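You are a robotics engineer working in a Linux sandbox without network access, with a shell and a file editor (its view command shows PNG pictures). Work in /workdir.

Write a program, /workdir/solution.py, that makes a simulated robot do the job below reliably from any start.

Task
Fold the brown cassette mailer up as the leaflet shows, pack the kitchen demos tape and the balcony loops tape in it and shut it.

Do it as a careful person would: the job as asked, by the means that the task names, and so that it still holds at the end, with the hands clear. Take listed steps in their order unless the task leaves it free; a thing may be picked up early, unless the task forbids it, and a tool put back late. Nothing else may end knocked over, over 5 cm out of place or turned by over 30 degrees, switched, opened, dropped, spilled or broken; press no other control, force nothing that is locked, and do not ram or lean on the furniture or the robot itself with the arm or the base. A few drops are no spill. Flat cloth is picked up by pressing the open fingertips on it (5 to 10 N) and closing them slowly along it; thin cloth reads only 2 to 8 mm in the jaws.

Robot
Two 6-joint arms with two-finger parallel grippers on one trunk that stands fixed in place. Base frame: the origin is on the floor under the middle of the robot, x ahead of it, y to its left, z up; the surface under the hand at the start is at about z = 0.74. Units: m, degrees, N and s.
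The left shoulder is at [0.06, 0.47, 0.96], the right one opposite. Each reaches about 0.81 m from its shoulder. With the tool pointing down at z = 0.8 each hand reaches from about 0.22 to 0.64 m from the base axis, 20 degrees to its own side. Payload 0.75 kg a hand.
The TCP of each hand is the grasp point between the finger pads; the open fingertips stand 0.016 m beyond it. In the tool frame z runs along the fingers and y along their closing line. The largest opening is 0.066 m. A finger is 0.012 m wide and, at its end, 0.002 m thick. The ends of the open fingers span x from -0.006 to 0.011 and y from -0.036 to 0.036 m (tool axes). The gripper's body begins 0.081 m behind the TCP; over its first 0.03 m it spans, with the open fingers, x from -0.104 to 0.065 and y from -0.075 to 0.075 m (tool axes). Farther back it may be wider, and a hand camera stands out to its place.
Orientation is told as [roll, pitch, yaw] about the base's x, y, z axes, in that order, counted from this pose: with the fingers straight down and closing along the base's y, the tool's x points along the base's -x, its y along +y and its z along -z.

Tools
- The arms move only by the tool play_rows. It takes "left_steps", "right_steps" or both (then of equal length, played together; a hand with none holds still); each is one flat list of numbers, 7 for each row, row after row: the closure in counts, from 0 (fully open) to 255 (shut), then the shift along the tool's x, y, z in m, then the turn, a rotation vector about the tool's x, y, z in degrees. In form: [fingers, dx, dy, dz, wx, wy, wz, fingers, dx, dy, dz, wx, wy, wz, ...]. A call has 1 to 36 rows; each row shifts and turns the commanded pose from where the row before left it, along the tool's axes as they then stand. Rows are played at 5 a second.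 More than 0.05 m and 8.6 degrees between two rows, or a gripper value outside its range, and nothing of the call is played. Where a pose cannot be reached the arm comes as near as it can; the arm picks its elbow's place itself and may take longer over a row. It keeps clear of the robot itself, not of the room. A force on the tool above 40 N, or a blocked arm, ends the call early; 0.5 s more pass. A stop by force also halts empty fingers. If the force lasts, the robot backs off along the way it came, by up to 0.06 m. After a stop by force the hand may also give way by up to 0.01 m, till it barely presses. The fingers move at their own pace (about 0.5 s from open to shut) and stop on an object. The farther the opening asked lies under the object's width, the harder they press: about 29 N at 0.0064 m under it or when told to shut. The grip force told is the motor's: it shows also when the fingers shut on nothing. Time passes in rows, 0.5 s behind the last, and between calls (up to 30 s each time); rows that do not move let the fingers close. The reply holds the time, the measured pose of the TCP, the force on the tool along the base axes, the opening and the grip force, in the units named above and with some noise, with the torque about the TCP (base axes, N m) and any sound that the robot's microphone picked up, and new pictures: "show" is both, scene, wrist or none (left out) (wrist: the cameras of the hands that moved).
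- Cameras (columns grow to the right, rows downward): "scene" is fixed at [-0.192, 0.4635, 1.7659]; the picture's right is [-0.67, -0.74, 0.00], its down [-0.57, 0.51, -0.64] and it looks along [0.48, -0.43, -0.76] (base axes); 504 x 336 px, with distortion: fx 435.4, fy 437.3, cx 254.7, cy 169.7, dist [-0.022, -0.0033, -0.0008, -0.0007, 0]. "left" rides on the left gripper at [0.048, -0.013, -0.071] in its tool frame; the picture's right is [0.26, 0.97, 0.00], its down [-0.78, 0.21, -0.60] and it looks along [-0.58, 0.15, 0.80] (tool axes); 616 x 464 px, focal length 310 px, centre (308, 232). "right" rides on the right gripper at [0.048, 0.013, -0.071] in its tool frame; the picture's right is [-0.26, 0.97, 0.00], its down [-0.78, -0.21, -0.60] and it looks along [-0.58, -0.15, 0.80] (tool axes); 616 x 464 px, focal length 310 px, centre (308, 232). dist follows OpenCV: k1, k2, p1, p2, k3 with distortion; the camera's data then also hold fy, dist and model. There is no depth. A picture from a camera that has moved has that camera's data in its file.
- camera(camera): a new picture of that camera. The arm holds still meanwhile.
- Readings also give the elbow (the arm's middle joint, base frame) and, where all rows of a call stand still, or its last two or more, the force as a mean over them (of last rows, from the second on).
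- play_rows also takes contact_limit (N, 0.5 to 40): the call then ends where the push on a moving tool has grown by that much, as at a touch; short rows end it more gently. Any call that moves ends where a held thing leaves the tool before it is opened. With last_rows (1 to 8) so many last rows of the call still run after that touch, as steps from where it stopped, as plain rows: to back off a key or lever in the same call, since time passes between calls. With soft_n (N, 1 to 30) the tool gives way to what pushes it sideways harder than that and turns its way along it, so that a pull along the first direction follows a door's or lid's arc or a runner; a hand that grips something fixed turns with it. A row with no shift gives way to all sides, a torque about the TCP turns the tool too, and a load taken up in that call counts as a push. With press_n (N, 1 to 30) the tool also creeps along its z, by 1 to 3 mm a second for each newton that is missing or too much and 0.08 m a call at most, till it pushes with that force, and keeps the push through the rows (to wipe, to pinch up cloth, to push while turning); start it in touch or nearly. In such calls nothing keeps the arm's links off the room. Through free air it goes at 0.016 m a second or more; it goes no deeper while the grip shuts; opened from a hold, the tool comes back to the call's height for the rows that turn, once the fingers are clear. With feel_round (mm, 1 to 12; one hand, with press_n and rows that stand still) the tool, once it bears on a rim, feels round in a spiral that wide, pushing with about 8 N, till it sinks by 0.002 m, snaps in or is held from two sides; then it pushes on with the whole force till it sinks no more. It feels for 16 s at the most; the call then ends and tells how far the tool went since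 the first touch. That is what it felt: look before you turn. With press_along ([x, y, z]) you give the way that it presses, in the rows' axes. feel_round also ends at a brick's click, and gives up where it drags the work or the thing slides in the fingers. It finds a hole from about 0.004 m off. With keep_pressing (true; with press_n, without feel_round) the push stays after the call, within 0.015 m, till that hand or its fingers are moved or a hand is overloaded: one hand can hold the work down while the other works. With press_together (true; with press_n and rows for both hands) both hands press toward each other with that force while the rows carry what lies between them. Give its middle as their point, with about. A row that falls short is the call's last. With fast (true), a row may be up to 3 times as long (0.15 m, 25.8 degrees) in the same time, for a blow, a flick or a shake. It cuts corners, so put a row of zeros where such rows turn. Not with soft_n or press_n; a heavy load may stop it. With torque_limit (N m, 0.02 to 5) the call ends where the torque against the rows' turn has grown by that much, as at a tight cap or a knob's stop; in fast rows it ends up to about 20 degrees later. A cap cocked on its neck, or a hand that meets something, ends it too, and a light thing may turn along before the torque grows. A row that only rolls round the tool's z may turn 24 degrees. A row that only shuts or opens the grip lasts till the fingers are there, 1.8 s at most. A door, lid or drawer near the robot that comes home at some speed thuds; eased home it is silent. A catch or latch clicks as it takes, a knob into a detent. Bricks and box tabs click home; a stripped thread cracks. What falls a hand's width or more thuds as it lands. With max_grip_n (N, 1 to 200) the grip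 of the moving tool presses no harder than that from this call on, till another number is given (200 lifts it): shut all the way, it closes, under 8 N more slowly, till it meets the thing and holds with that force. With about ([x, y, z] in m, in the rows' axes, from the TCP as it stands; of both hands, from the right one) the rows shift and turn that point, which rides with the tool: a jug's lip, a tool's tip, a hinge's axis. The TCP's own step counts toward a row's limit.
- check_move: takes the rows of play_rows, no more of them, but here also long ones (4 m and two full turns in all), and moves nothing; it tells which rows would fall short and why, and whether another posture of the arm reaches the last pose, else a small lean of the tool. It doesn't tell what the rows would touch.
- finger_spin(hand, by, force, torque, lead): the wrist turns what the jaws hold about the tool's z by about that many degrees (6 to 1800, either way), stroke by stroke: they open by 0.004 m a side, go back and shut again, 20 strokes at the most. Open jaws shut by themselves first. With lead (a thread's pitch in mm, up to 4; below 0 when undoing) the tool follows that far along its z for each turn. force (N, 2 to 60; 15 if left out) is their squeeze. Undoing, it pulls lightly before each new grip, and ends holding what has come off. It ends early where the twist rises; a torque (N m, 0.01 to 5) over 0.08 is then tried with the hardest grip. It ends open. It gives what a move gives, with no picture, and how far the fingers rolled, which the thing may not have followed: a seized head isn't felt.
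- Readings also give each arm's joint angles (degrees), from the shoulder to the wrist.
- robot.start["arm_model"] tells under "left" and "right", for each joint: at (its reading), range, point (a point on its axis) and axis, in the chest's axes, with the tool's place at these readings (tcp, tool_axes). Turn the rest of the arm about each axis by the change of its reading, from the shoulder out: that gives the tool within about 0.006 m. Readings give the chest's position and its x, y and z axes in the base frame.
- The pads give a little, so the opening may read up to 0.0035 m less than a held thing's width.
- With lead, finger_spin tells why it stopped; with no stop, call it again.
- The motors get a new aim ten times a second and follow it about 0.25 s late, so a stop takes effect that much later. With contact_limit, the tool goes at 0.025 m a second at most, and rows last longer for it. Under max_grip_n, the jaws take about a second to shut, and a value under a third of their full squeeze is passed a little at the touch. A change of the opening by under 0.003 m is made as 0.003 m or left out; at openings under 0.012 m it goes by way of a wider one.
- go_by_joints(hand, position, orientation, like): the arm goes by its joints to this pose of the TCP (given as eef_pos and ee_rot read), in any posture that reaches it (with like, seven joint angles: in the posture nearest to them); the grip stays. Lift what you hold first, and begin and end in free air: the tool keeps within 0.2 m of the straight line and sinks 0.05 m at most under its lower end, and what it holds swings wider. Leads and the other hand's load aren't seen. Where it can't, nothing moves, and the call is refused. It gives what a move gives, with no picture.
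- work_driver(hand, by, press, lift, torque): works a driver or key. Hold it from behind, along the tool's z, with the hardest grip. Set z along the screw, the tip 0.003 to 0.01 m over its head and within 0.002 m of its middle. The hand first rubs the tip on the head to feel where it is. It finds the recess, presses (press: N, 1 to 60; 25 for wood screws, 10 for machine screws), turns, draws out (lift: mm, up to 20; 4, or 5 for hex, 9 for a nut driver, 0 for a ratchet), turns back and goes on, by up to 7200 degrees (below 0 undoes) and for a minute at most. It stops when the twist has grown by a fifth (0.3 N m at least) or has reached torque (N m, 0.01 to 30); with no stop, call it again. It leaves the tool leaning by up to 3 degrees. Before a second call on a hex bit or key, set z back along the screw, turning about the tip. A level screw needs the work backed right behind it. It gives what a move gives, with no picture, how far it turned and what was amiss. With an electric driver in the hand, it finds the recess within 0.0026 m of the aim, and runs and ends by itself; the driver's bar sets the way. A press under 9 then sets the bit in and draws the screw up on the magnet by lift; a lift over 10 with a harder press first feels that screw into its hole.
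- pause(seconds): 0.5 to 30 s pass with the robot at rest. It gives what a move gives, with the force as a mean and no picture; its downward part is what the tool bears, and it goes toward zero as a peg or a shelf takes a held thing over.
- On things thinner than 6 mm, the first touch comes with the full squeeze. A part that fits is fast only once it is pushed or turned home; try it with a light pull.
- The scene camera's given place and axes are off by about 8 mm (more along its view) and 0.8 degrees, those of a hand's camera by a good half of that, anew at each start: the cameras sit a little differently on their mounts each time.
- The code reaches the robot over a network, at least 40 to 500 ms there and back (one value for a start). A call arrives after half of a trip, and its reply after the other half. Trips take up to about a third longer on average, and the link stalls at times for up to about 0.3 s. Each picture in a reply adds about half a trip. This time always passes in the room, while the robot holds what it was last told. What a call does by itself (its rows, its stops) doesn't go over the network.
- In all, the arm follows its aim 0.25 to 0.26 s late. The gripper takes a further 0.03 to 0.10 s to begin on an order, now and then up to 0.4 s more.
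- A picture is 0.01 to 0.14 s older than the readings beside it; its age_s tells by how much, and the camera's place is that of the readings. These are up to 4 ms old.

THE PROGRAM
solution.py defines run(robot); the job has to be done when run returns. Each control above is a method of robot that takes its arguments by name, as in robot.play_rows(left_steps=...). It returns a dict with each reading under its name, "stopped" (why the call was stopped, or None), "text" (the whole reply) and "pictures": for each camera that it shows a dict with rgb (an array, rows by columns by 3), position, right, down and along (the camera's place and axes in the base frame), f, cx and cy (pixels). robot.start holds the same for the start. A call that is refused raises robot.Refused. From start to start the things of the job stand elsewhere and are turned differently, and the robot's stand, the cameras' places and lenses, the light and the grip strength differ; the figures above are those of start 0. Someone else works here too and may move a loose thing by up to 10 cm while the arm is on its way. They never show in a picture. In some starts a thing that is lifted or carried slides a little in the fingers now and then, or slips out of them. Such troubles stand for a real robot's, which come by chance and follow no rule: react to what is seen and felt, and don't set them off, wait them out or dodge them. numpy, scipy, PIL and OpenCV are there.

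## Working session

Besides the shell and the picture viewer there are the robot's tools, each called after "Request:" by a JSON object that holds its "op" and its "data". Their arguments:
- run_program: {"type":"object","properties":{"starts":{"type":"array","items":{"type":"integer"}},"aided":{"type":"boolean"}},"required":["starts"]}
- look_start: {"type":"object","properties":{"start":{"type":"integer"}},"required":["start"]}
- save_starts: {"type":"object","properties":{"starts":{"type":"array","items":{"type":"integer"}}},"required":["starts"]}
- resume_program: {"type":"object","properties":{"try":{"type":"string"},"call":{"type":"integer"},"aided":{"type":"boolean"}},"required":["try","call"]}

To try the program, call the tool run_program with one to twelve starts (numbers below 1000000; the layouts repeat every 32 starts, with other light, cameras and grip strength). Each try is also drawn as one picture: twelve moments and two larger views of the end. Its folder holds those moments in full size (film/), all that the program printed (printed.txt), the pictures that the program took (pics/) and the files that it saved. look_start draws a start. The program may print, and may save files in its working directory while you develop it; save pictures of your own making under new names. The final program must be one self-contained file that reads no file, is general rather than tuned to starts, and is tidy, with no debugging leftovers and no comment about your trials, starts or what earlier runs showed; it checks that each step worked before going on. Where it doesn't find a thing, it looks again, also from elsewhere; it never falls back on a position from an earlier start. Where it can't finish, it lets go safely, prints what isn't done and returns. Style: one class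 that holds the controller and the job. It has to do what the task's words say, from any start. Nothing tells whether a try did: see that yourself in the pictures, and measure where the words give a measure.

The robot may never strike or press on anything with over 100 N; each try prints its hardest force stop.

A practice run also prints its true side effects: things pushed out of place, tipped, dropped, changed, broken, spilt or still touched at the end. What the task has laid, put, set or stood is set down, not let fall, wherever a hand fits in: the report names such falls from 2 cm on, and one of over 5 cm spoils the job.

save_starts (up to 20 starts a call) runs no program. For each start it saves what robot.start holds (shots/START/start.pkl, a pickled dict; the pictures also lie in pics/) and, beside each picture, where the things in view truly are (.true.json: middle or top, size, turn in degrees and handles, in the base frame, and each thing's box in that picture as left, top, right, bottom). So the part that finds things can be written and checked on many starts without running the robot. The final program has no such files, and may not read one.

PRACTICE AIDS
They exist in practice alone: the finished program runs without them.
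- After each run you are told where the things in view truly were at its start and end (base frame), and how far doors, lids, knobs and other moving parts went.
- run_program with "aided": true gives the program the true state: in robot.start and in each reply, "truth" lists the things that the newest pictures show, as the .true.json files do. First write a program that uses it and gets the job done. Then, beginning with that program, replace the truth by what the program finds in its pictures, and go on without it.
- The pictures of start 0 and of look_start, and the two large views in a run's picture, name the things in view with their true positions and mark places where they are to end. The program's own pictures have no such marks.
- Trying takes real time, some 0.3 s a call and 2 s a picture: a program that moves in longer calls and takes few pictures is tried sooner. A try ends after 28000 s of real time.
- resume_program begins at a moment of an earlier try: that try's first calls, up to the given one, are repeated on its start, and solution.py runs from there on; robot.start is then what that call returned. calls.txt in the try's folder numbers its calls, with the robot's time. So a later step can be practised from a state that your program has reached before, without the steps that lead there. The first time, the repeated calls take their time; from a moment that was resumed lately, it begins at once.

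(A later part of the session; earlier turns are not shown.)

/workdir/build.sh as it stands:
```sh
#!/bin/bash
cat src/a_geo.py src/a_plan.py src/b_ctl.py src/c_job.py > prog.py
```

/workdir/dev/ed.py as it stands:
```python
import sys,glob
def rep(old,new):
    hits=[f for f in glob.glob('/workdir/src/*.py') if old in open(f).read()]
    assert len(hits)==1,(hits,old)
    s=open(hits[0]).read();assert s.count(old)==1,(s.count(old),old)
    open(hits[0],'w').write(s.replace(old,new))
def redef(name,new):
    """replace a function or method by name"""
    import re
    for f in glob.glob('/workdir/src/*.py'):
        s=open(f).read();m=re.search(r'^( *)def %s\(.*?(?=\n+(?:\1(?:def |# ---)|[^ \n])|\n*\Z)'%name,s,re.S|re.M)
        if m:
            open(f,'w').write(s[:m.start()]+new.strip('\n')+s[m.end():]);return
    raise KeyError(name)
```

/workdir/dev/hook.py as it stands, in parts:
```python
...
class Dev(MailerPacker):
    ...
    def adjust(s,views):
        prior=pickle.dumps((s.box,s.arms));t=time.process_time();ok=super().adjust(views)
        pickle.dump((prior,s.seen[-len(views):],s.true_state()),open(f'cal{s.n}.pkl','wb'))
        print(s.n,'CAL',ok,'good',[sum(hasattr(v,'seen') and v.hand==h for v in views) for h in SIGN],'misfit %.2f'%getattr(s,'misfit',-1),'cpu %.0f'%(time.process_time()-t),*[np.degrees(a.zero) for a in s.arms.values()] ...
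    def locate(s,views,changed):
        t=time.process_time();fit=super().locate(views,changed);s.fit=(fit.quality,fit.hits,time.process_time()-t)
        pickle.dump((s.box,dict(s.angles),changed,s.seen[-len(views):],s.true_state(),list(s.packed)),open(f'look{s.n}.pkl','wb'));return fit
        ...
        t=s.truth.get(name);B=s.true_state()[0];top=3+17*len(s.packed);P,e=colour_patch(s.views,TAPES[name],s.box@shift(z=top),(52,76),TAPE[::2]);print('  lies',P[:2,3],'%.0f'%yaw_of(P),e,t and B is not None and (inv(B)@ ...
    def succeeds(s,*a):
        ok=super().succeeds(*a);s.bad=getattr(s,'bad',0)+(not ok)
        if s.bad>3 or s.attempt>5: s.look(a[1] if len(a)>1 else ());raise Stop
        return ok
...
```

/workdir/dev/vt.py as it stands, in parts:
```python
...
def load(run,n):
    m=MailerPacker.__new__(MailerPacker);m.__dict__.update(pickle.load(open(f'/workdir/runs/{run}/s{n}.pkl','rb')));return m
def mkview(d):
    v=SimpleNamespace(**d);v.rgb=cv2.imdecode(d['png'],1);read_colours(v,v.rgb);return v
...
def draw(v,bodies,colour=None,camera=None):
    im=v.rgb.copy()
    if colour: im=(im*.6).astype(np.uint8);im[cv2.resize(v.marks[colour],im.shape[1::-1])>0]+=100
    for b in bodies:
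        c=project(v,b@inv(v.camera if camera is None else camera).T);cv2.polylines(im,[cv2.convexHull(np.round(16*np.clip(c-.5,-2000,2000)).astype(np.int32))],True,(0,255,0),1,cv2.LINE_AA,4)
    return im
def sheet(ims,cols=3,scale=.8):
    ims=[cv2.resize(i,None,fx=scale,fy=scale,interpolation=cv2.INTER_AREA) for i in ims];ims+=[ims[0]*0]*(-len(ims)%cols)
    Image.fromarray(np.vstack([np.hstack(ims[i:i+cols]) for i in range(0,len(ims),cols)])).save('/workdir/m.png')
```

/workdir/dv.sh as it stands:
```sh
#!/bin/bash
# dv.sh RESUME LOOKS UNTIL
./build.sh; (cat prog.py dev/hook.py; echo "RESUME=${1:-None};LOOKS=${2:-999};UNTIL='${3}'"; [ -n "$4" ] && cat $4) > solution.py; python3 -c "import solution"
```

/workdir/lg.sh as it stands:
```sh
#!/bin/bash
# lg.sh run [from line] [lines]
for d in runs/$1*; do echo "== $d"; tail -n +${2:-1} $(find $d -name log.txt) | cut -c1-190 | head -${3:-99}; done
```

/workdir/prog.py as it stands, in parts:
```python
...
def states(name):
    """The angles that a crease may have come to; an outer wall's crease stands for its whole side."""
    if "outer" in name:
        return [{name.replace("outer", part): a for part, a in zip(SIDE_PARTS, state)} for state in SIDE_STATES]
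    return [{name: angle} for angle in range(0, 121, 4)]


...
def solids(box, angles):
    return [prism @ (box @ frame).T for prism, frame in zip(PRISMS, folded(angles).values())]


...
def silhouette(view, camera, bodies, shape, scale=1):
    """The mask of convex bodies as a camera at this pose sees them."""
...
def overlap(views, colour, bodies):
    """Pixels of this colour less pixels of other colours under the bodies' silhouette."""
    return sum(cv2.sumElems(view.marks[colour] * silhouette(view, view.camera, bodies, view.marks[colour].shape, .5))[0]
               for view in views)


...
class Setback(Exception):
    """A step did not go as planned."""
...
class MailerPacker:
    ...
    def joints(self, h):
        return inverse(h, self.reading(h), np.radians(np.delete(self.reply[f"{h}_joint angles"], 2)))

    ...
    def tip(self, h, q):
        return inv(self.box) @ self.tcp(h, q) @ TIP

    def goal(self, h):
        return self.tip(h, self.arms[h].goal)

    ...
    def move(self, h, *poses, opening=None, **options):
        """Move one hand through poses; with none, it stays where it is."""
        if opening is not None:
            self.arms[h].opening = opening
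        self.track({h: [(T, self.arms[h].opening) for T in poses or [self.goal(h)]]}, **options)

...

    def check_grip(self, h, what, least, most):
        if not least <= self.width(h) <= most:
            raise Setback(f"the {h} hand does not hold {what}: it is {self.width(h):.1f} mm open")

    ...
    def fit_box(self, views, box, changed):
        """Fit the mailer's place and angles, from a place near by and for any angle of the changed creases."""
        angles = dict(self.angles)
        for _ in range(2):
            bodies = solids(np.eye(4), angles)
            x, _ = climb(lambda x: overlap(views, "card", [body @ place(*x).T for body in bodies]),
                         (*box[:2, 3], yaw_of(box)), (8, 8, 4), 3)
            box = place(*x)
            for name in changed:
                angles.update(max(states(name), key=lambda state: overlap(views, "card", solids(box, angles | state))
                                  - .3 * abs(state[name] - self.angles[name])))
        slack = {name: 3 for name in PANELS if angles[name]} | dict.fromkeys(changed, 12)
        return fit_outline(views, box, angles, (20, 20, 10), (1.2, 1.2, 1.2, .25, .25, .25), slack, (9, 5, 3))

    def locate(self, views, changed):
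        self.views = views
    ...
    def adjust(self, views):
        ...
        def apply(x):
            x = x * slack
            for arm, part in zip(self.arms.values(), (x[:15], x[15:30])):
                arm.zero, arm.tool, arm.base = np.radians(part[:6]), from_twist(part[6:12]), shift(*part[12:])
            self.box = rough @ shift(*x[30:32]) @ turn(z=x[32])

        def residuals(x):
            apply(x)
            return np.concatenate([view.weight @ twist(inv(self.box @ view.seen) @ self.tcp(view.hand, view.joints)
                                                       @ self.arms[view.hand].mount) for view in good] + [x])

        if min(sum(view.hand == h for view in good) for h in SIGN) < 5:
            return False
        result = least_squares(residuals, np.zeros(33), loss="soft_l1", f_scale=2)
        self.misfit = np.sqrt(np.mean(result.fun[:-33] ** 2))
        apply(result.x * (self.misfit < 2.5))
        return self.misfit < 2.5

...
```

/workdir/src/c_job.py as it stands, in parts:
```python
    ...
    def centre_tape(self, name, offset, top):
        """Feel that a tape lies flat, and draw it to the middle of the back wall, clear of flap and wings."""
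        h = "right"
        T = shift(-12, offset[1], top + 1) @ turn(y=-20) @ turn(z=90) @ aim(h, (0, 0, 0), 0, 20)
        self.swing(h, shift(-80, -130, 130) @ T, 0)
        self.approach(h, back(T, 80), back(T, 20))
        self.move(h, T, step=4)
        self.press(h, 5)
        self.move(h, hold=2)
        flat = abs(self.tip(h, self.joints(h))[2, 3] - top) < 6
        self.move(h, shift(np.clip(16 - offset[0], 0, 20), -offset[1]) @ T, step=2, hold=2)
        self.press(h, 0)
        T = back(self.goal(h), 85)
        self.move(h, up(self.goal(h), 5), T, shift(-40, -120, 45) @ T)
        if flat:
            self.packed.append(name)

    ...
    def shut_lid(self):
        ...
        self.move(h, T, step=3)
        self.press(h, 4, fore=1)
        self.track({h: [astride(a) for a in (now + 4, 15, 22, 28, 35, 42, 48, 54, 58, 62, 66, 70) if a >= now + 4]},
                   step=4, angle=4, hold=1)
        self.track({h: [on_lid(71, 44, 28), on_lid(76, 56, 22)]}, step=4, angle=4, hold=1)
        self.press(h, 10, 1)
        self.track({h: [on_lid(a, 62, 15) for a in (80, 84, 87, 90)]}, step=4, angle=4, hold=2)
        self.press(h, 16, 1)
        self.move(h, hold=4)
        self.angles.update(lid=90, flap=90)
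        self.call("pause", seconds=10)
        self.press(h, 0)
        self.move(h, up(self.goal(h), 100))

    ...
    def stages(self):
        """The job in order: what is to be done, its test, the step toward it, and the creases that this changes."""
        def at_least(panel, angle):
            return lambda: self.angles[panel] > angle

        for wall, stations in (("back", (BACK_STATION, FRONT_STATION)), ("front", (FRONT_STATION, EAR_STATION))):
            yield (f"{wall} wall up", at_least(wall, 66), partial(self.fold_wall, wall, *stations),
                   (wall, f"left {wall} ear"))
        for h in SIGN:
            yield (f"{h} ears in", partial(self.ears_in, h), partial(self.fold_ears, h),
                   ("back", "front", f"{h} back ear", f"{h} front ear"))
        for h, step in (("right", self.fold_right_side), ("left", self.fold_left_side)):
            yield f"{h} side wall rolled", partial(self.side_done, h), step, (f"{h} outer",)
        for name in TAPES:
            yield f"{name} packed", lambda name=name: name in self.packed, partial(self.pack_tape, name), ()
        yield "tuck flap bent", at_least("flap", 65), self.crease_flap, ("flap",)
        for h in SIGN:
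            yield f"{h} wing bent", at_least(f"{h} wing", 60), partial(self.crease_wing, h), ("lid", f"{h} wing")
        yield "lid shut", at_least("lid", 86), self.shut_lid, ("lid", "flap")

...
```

```bash
cd /workdir; ./lg.sh 055_start14 1 60; for s in 7 16 11 20; do grep -v 'lies\|heard\|tape' $(find runs/055_start$s -name log.txt) | cut -c1-110 | sed -n '3,7p;/fl=/p' | head -9; echo; done; grep -c "heard click, click" $(find runs/055* -name log.txt)
```

```text
== runs/055_start14
48 CAL True good [9, 9] misfit 0.95 cpu 6 [-0.5  0.2 -0.6 -0.2  0.5 -4.6] [ 0.7  0.9 -0.4 -2.  -2.6 -1.3]
52 t114 box 315,100,-24 e[5.1 4.  0.2] q0.80 c0 
66 t138 box 313,192,-23 e[4.2 3.  0.5] q0.83 c0 ba=-0 lbe=0/0
81 t168 box 312,191,-22 e[4.5 2.9 0.5] q0.84 c0 ba=-0 lbe=12/13
98 t200 box 309,186,-22 e[4.6 3.  0.5] q0.85 c0 ba=-0 lbe=32/31
110 t224 box 314,213,-0 e[4.8 0.4 0.6] q0.87 c0 ba=-0 lbe=31/31
131 t304 box 424,214,-7 e[4.1 2.1 0.6] q0.97 c0 ba=77/76 lbe=-4/-4
144 t332 box 424,214,-7 e[4.1 2.5 0.9] q0.96 c0 fr=-0 lfe=15/14
157 t360 box 425,210,-5 e[4.7 1.7 0.7] q0.97 c0 fr=-0 lfe=34/32
169 t384 box 415,226,-13 e[4.3 2.7 1.2] q0.97 c0 fr=0 lfe=34/32
185 t456 box 349,192,-6 e[4.3 1.3 0.8] q0.95 c0 fr=79 lfe=-0/-0
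215 t580 box 350,192,-6 e[4.2 0.9 0.8] q0.96 c1 fr=79 ba=63 lfe=92/89 lbe=84/80
242 t708 box 350,192,-6 e[4.  0.9 1.2] q0.97 c1 fr=79/78 ba=62/62 rfe=83/86 rbe=82/79
271 t803 box 338,124,-5 e[4.8 1.6 0.8] q0.80 c0 lo=0/10 ro=51/51 rt=30/30 ri=2/2
  287 heard click, click
306 t894 box 336,121,-5 e[5.2 1.3 0.7] q0.81 c0 lfe=92/87 lbe=84/77 lo=0/8 ro=91/90 rt=90/90 ri=90/89
  333 heard click, click
347 t1027 box 360,115,-10 e[5.3 2.7 0.2] q0.87 c0 lo=91/90 lt=90/90 li=90/90
  356 kitchen demos tape [ 390.8 -108.8] -5.2 ([0.385, -0.112, 0.784], -6.0)
379 t1090 box 362,115,-10 e[5.3 2.7 0.9] q0.88 c0 
  centre [12.   2.5] (array([12.8,  2.5, 11. ]), np.float64(2.0), 90) [2. 2.]
394 t1120 box 361,115,-10 e[5.  2.6 0.9] q0.89 c0 
  lies [12.5  1.5] -90 [2. 1.] [13.   1.5 11. ]
  399 balcony loops tape [ 383.6 -188.8] -5.1 ([0.377, -0.192, 0.784], -6.0)
422 t1178 box 362,115,-10 e[5.4 2.7 0.8] q0.90 c0 
  lies [-21.5  -3. ] -90 [-19. -67.] [13.9  1.7 11. ]
  centre [16.  -0.5] (array([16.7, -1.9, 28. ]), np.float64(-68.0), 90) [ 0. -4.]
436 t1205 box 362,114,-10 e[5.6 2.6 0.9] q0.90 c0 
  lies [16. -1.] -90 [-3. -4.] [16.7 -1.9 28. ]
453 t1281 box 364,114,-10 e[5.5 1.7 0.6] q0.90 c0 fl=78/78
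475 t1358 box 365,114,-10 e[5.7 2.5 0.7] q0.91 c1 li=-2/-1 lw=99/98
495 t1442 box 367,114,-10 e[6.3 2.5 1. ] q0.94 c1 li=-1/-1 rw=88/98
  501 STOP stopped in row 32 (left hand): the held thing left the tool; the commanded pose 
513 t1490 box 365,116,-9 e[5.7 1.9 0.7] q0.91 c1 li=82/92 fl=92/88 rw=88/98
529 t1533 box 373,115,-7 e[5.7 2.  0.8] q0.94 c1 li=82/92 fl=92/88 rw=88/98
547 t1579 box 381,112,-8 e[5.4 2.2 1.3] q0.93 c1 li=83/92 fl=91/88 rw=88/98
561 t1621 box 387,110,-8 e[5.4 2.1 1.2] q0.93 c1 li=83/92 fl=91/88 rfe=84/89 rw=88/98
578 t1666 box 395,107,-7 e[5.7 1.7 0.6] q0.93 c1 li=85/92 fl=90/88 rfe=84/89 rw=88/98
596 t1713 box 403,104,-7 e[5.7 2.8 0.5] q0.94 c1 li=84/91 fl=92/88 rfe=84/89 rw=88/98
614 t1759 box 411,100,-8 e[5.4 2.6 0.4] q0.96 c1 rfe=83/89 rw=88/98
stopped by hook
63 t142 box 325,194,21 e[-0.3  1.1  0.1] q0.94 c0 ba=0/0 lbe=0/0
76 t172 box 325,193,21 e[-0.7  0.7  0.1] q0.94 c0 ba=0/0 lbe=13/13
91 t207 box 327,186,21 e[-0.9  0.8 -0.3] q0.95 c0 ba=-0/-0 lbe=31/31
105 t235 box 314,213,-0 e[-0.9  1.3 -0.1] q0.98 c0 ba=-0/-0 lbe=31/31
125 t314 box 418,218,-10 e[-1.   0.9 -0.3] q0.95 c0 ba=76/76 lbe=-5/-4
435 t1294 box 367,114,-11 e[-1.5  0.9 -0.6] q0.95 c1 fl=75/75
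515 t1594 box 351,118,-14 e[-1.7  1.3 -0.1] q0.95 c1 li=82/92 fl=94/88
530 t1638 box 355,114,-14 e[-1.7  0.6 -0.1] q0.96 c1 li=81/91 fl=93/88
546 t1683 box 360,110,-14 e[-1.9  0.5  0.2] q0.95 c1 li=81/92 fl=93/88

65 t120 box 302,202,-26 e[10.4  2.1  0.2] q0.99 c0 ba=-0 lbe=0/0
79 t144 box 302,202,-25 e[ 9.7  1.9 -0.2] q0.97 c0 ba=-0 lbe=12/12
93 t170 box 297,195,-25 e[10.1  1.3 -0.2] q0.98 c0 ba=-0 lbe=30/30
105 t192 box 311,211,-1 e[ 9.4 -3.4  0.3] q0.98 c0 ba=0 lbe=30/30
123 t263 box 424,215,-8 e[10.  -2.7 -0.3] q0.97 c0 ba=77 lbe=-4/-4
448 t1169 box 357,111,-11 e[10.3 -2.   0.4] q0.90 c1 fl=79/78
505 t1364 box 353,114,-10 e[10.1 -1.7 -0. ] q0.86 c1 li=82/91 fl=93/88 rw=74/96
522 t1405 box 357,113,-11 e[ 9.6 -1.9  0.4] q0.91 c1 li=82/92 fl=94/88 rw=74/96
538 t1445 box 364,111,-11 e[ 9.8 -2.   0.4] q0.91 c1 li=82/92 fl=93/88 rw=74/96

62 t118 box 327,210,36 e[-0.1 -0.1 -0. ] q0.96 c0 ba=-0/0 lbe=0/0
79 t147 box 327,210,36 e[-0.  -1.   0.3] q0.95 c0 ba=-0/0 lbe=12/12
92 t176 box 326,210,36 e[-0.3 -0.7  0.2] q0.94 c0 ba=-0/-0 lbe=28/28
104 t201 box 318,214,-1 e[-0.3  0.  -0.7] q0.98 c0 ba=-0 lbe=27/28
122 t273 box 418,219,-11 e[ 0.6  0.2 -0.6] q0.95 c0 ba=76/76 lbe=-3/-3
458 t1224 box 362,111,-11 e[0.7 0.4 0.3] q0.95 c1 fl=76/76
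514 t1422 box 358,114,-11 e[ 0.1 -0.3  0.2] q0.96 c1 li=81/91 fl=94/88 rw=85/99
530 t1463 box 365,109,-11 e[-0.1 -0.7 -0.2] q0.95 c1 li=81/92 fl=94/88 rw=84/99
546 t1504 box 366,109,-11 e[0.4 0.2 0.1] q0.96 c1 li=82/92 fl=94/88 rw=84/99

64 t130 box 322,187,-2 e[ 2.5 -1.7 -0.3] q0.94 c0 ba=-0/-0 lbe=-0/0
79 t159 box 321,186,-2 e[ 2.4 -2.2 -0.6] q0.91 c0 ba=-0/0 lbe=13/13
95 t190 box 321,181,-1 e[ 2.5 -2.  -0.3] q0.91 c0 ba=-0/0 lbe=27/27
108 t208 box 312,210,-1 e[ 3.1 -2.2 -1.1] q0.89 c0 ba=-0/-0 lbe=27/27
126 t282 box 421,218,-10 e[ 3.4 -2.1 -0.9] q0.95 c0 ba=77/76 lbe=-4/-4
439 t1202 box 368,114,-11 e[ 2.1 -1.4 -0.7] q0.95 c1 fl=76/76
497 t1403 box 365,118,-11 e[ 1.8 -2.  -0.8] q0.95 c1 li=81/91 fl=94/88
514 t1446 box 371,115,-11 e[ 2.6 -2.7 -0.3] q0.96 c1 li=81/92 fl=94/88
530 t1488 box 376,113,-11 e[ 1.7 -2.1 -0.3] q0.96 c1 li=81/92 fl=94/88

runs/055_start11/log.txt:2
runs/055_start14/log.txt:2
runs/055_start16/log.txt:2
runs/055_start20/log.txt:2
runs/055_start7/log.txt:2
```

View /workdir/runs/055_start14/film.png

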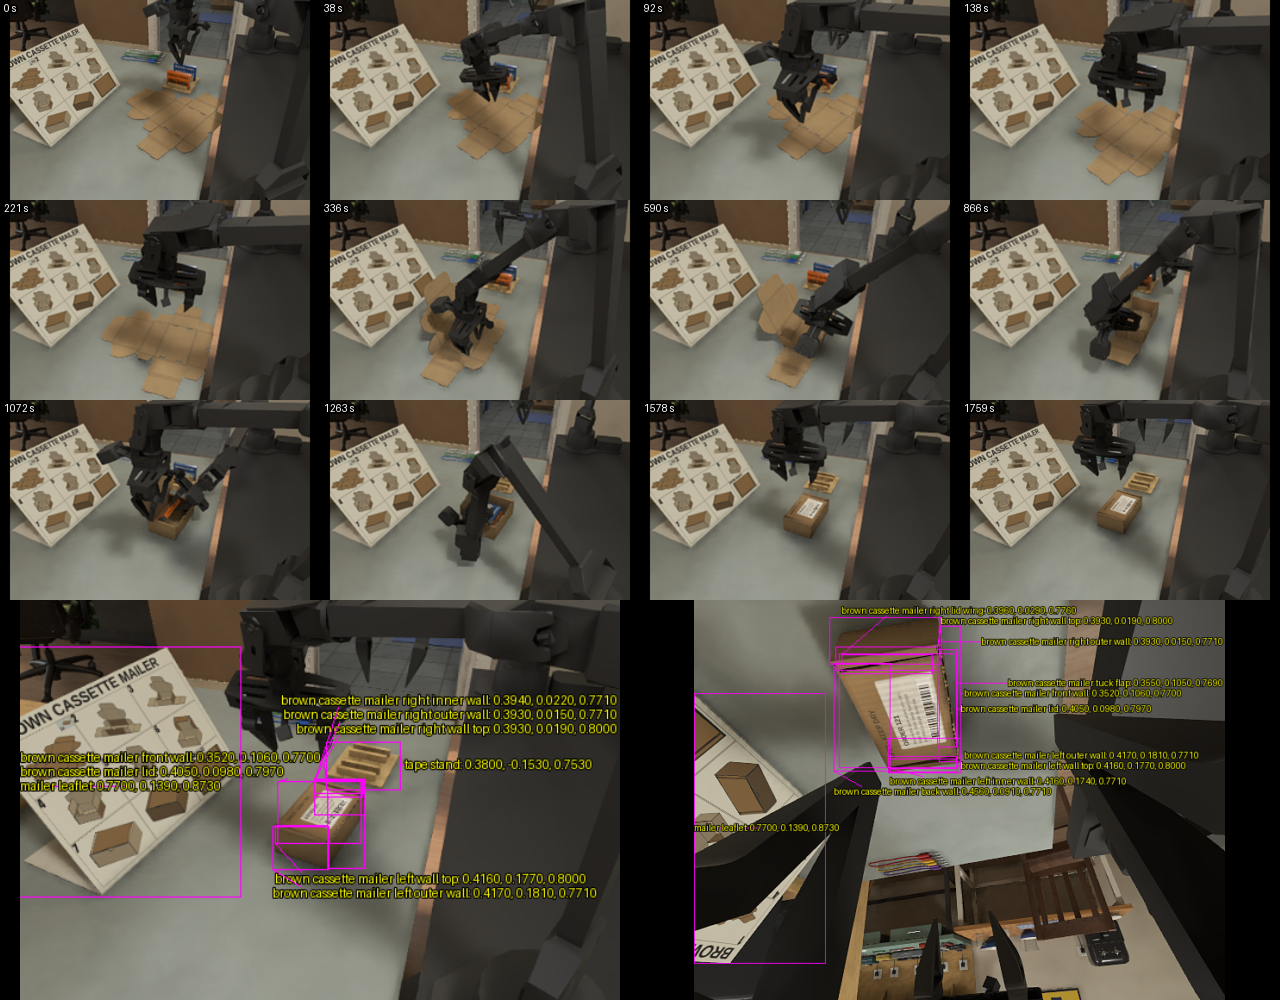

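```bash
cd /workdir && cat > dev/u7.py <<'E'
from vt import *
ims=[]
for run,n in(('055_start14',513),('055_start11',514)):
    box,ang,ch,seen,(B,A),_=pickle.load(open(f'/workdir/runs/{run}/look{n}.pkl','rb'))
    m=load(run,n);vs=[mkview(d) for d in seen]
    for a in range(68,100,4): print(a,[round(overlap([v],'card',solids(m.box,m.angles|{'lid':a,'flap':90}))) for v in vs],end=' ')
    print()
    ims+=[cv2.resize(draw(v,solids(m.box,m.angles|{'lid':90,'flap':90}),'card')[:280,160:460],None,fx=2,fy=2) for v in vs]
sheet(ims[:2],2,1)
E
python3 dev/u7.py
```

```text
68 [1415, 1465] 72 [1512, 1584] 76 [1616, 1703] 80 [1734, 1812] 84 [1834, 1826] 88 [1854, 1826] 92 [1854, 1826] 96 [1854, 1826] 
68 [1479, 1546] 72 [1562, 1679] 76 [1652, 1819] 80 [1753, 1870] 84 [1839, 1878] 88 [1883, 1878] 92 [1883, 1878] 96 [1883, 1878] 
```

View /workdir/m.png

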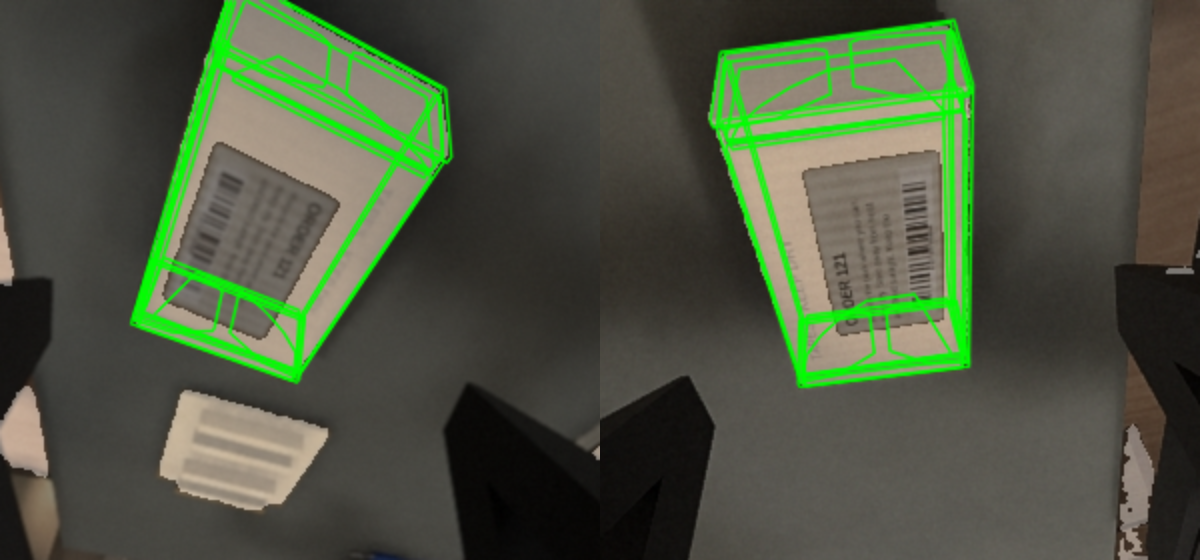

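```bash
cd /workdir && python3 - <<'E'
import sys;sys.path.insert(0,'dev')
from ed import *
rep('''    return [{name: angle} for angle in range(0, 121, 4)]
''','''    return [{name: angle} for angle in ([*range(0, 77, 4), 90] if name == "lid" else range(0, 121, 4))]
''')
rep('''        self.move(h, hold=4)
        self.angles.update(lid=90, flap=90)
''','''        self.move(h, hold=4)
        if self.held_up(h) > 7:
            raise Setback("the lid does not go down")
        self.angles.update(lid=90, flap=90)
''')
rep('''    def check_grip(''','''    def held_up(self, h):
        """How far above its goal the hand has come to rest."""
        return (self.tip(h, self.joints(h)) - self.goal(h))[2, 3]

    def check_grip(''')
rep('''flat = abs(self.tip(h, self.joints(h))[2, 3] - top) < 6''','''flat = abs(self.held_up(h) + 1) < 6''')
rep('''at_least("lid", 86)''','''at_least("lid", 84)''')
rep('''        self.misfit = np.sqrt(np.mean(result.fun[:-33] ** 2))
        apply(result.x * (self.misfit < 2.5))
        return self.misfit < 2.5''','''        agree = np.sqrt(np.mean(result.fun[:-33] ** 2)) < 2.5
        apply(result.x * agree)
        return agree''')
s=open('dev/hook.py').read()
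s=s.replace('''    def succeeds(s''','''    def held_up(s,h):
        d=super().held_up(h);print('  held up %.1f'%d);return d
    def succeeds(s''').replace(""",'misfit %.2f'%getattr(s,'misfit',-1)""","")
open('dev/hook.py','w').write(s)
E
./dv.sh None 45; cat > dev/u7.py <<'E'
from vt import *
for run,n in(('055_start14',513),('055_start11',514),('055_start7',515),('055_start16',505),('055_start20',497)):
    box,ang,ch,seen,(B,A),_=pickle.load(open(f'/workdir/runs/{run}/look{n}.pkl','rb'))
    m=load(run,n);m.box,m.angles=box,ang;f=m.locate([mkview(d) for d in seen],ch);print(f.angles['lid'],f.angles['flap'],f.quality)
E
python3 dev/u7.py
```

```text
81.9735516931093 91.83558990122879 0.9318840579710145
81.13471312874242 94.15640935708859 0.946524064171123
81.28778225168774 94.03496180636205 0.9463548830811555
81.75064562882358 92.43125912971928 0.8551724137931035
81.31516699269066 94.10844332687958 0.9631147540983607
```

```bash
cd /workdir && python3 - <<'E'
import sys;sys.path.insert(0,'dev')
from ed import *
rep(''' | dict.fromkeys(changed, 12)
''',''' | dict.fromkeys(changed, 12)
        if angles["lid"] == 90:
            del slack["lid"]  # A shut lid has no edge of its own in the silhouette.
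''')
rep('''at_least("lid", 84)''','''at_least("lid", 87)''')
E
./dv.sh None 45; python3 dev/u7.py
```

```text
90 84.40862773710943 0.9225806451612903
90 86.57903638288514 0.9742424242424242
90 86.85841814097223 0.9739837398373984
90 84.83404057676556 0.8869426751592356
90 86.71689794900601 0.9695121951219512
```

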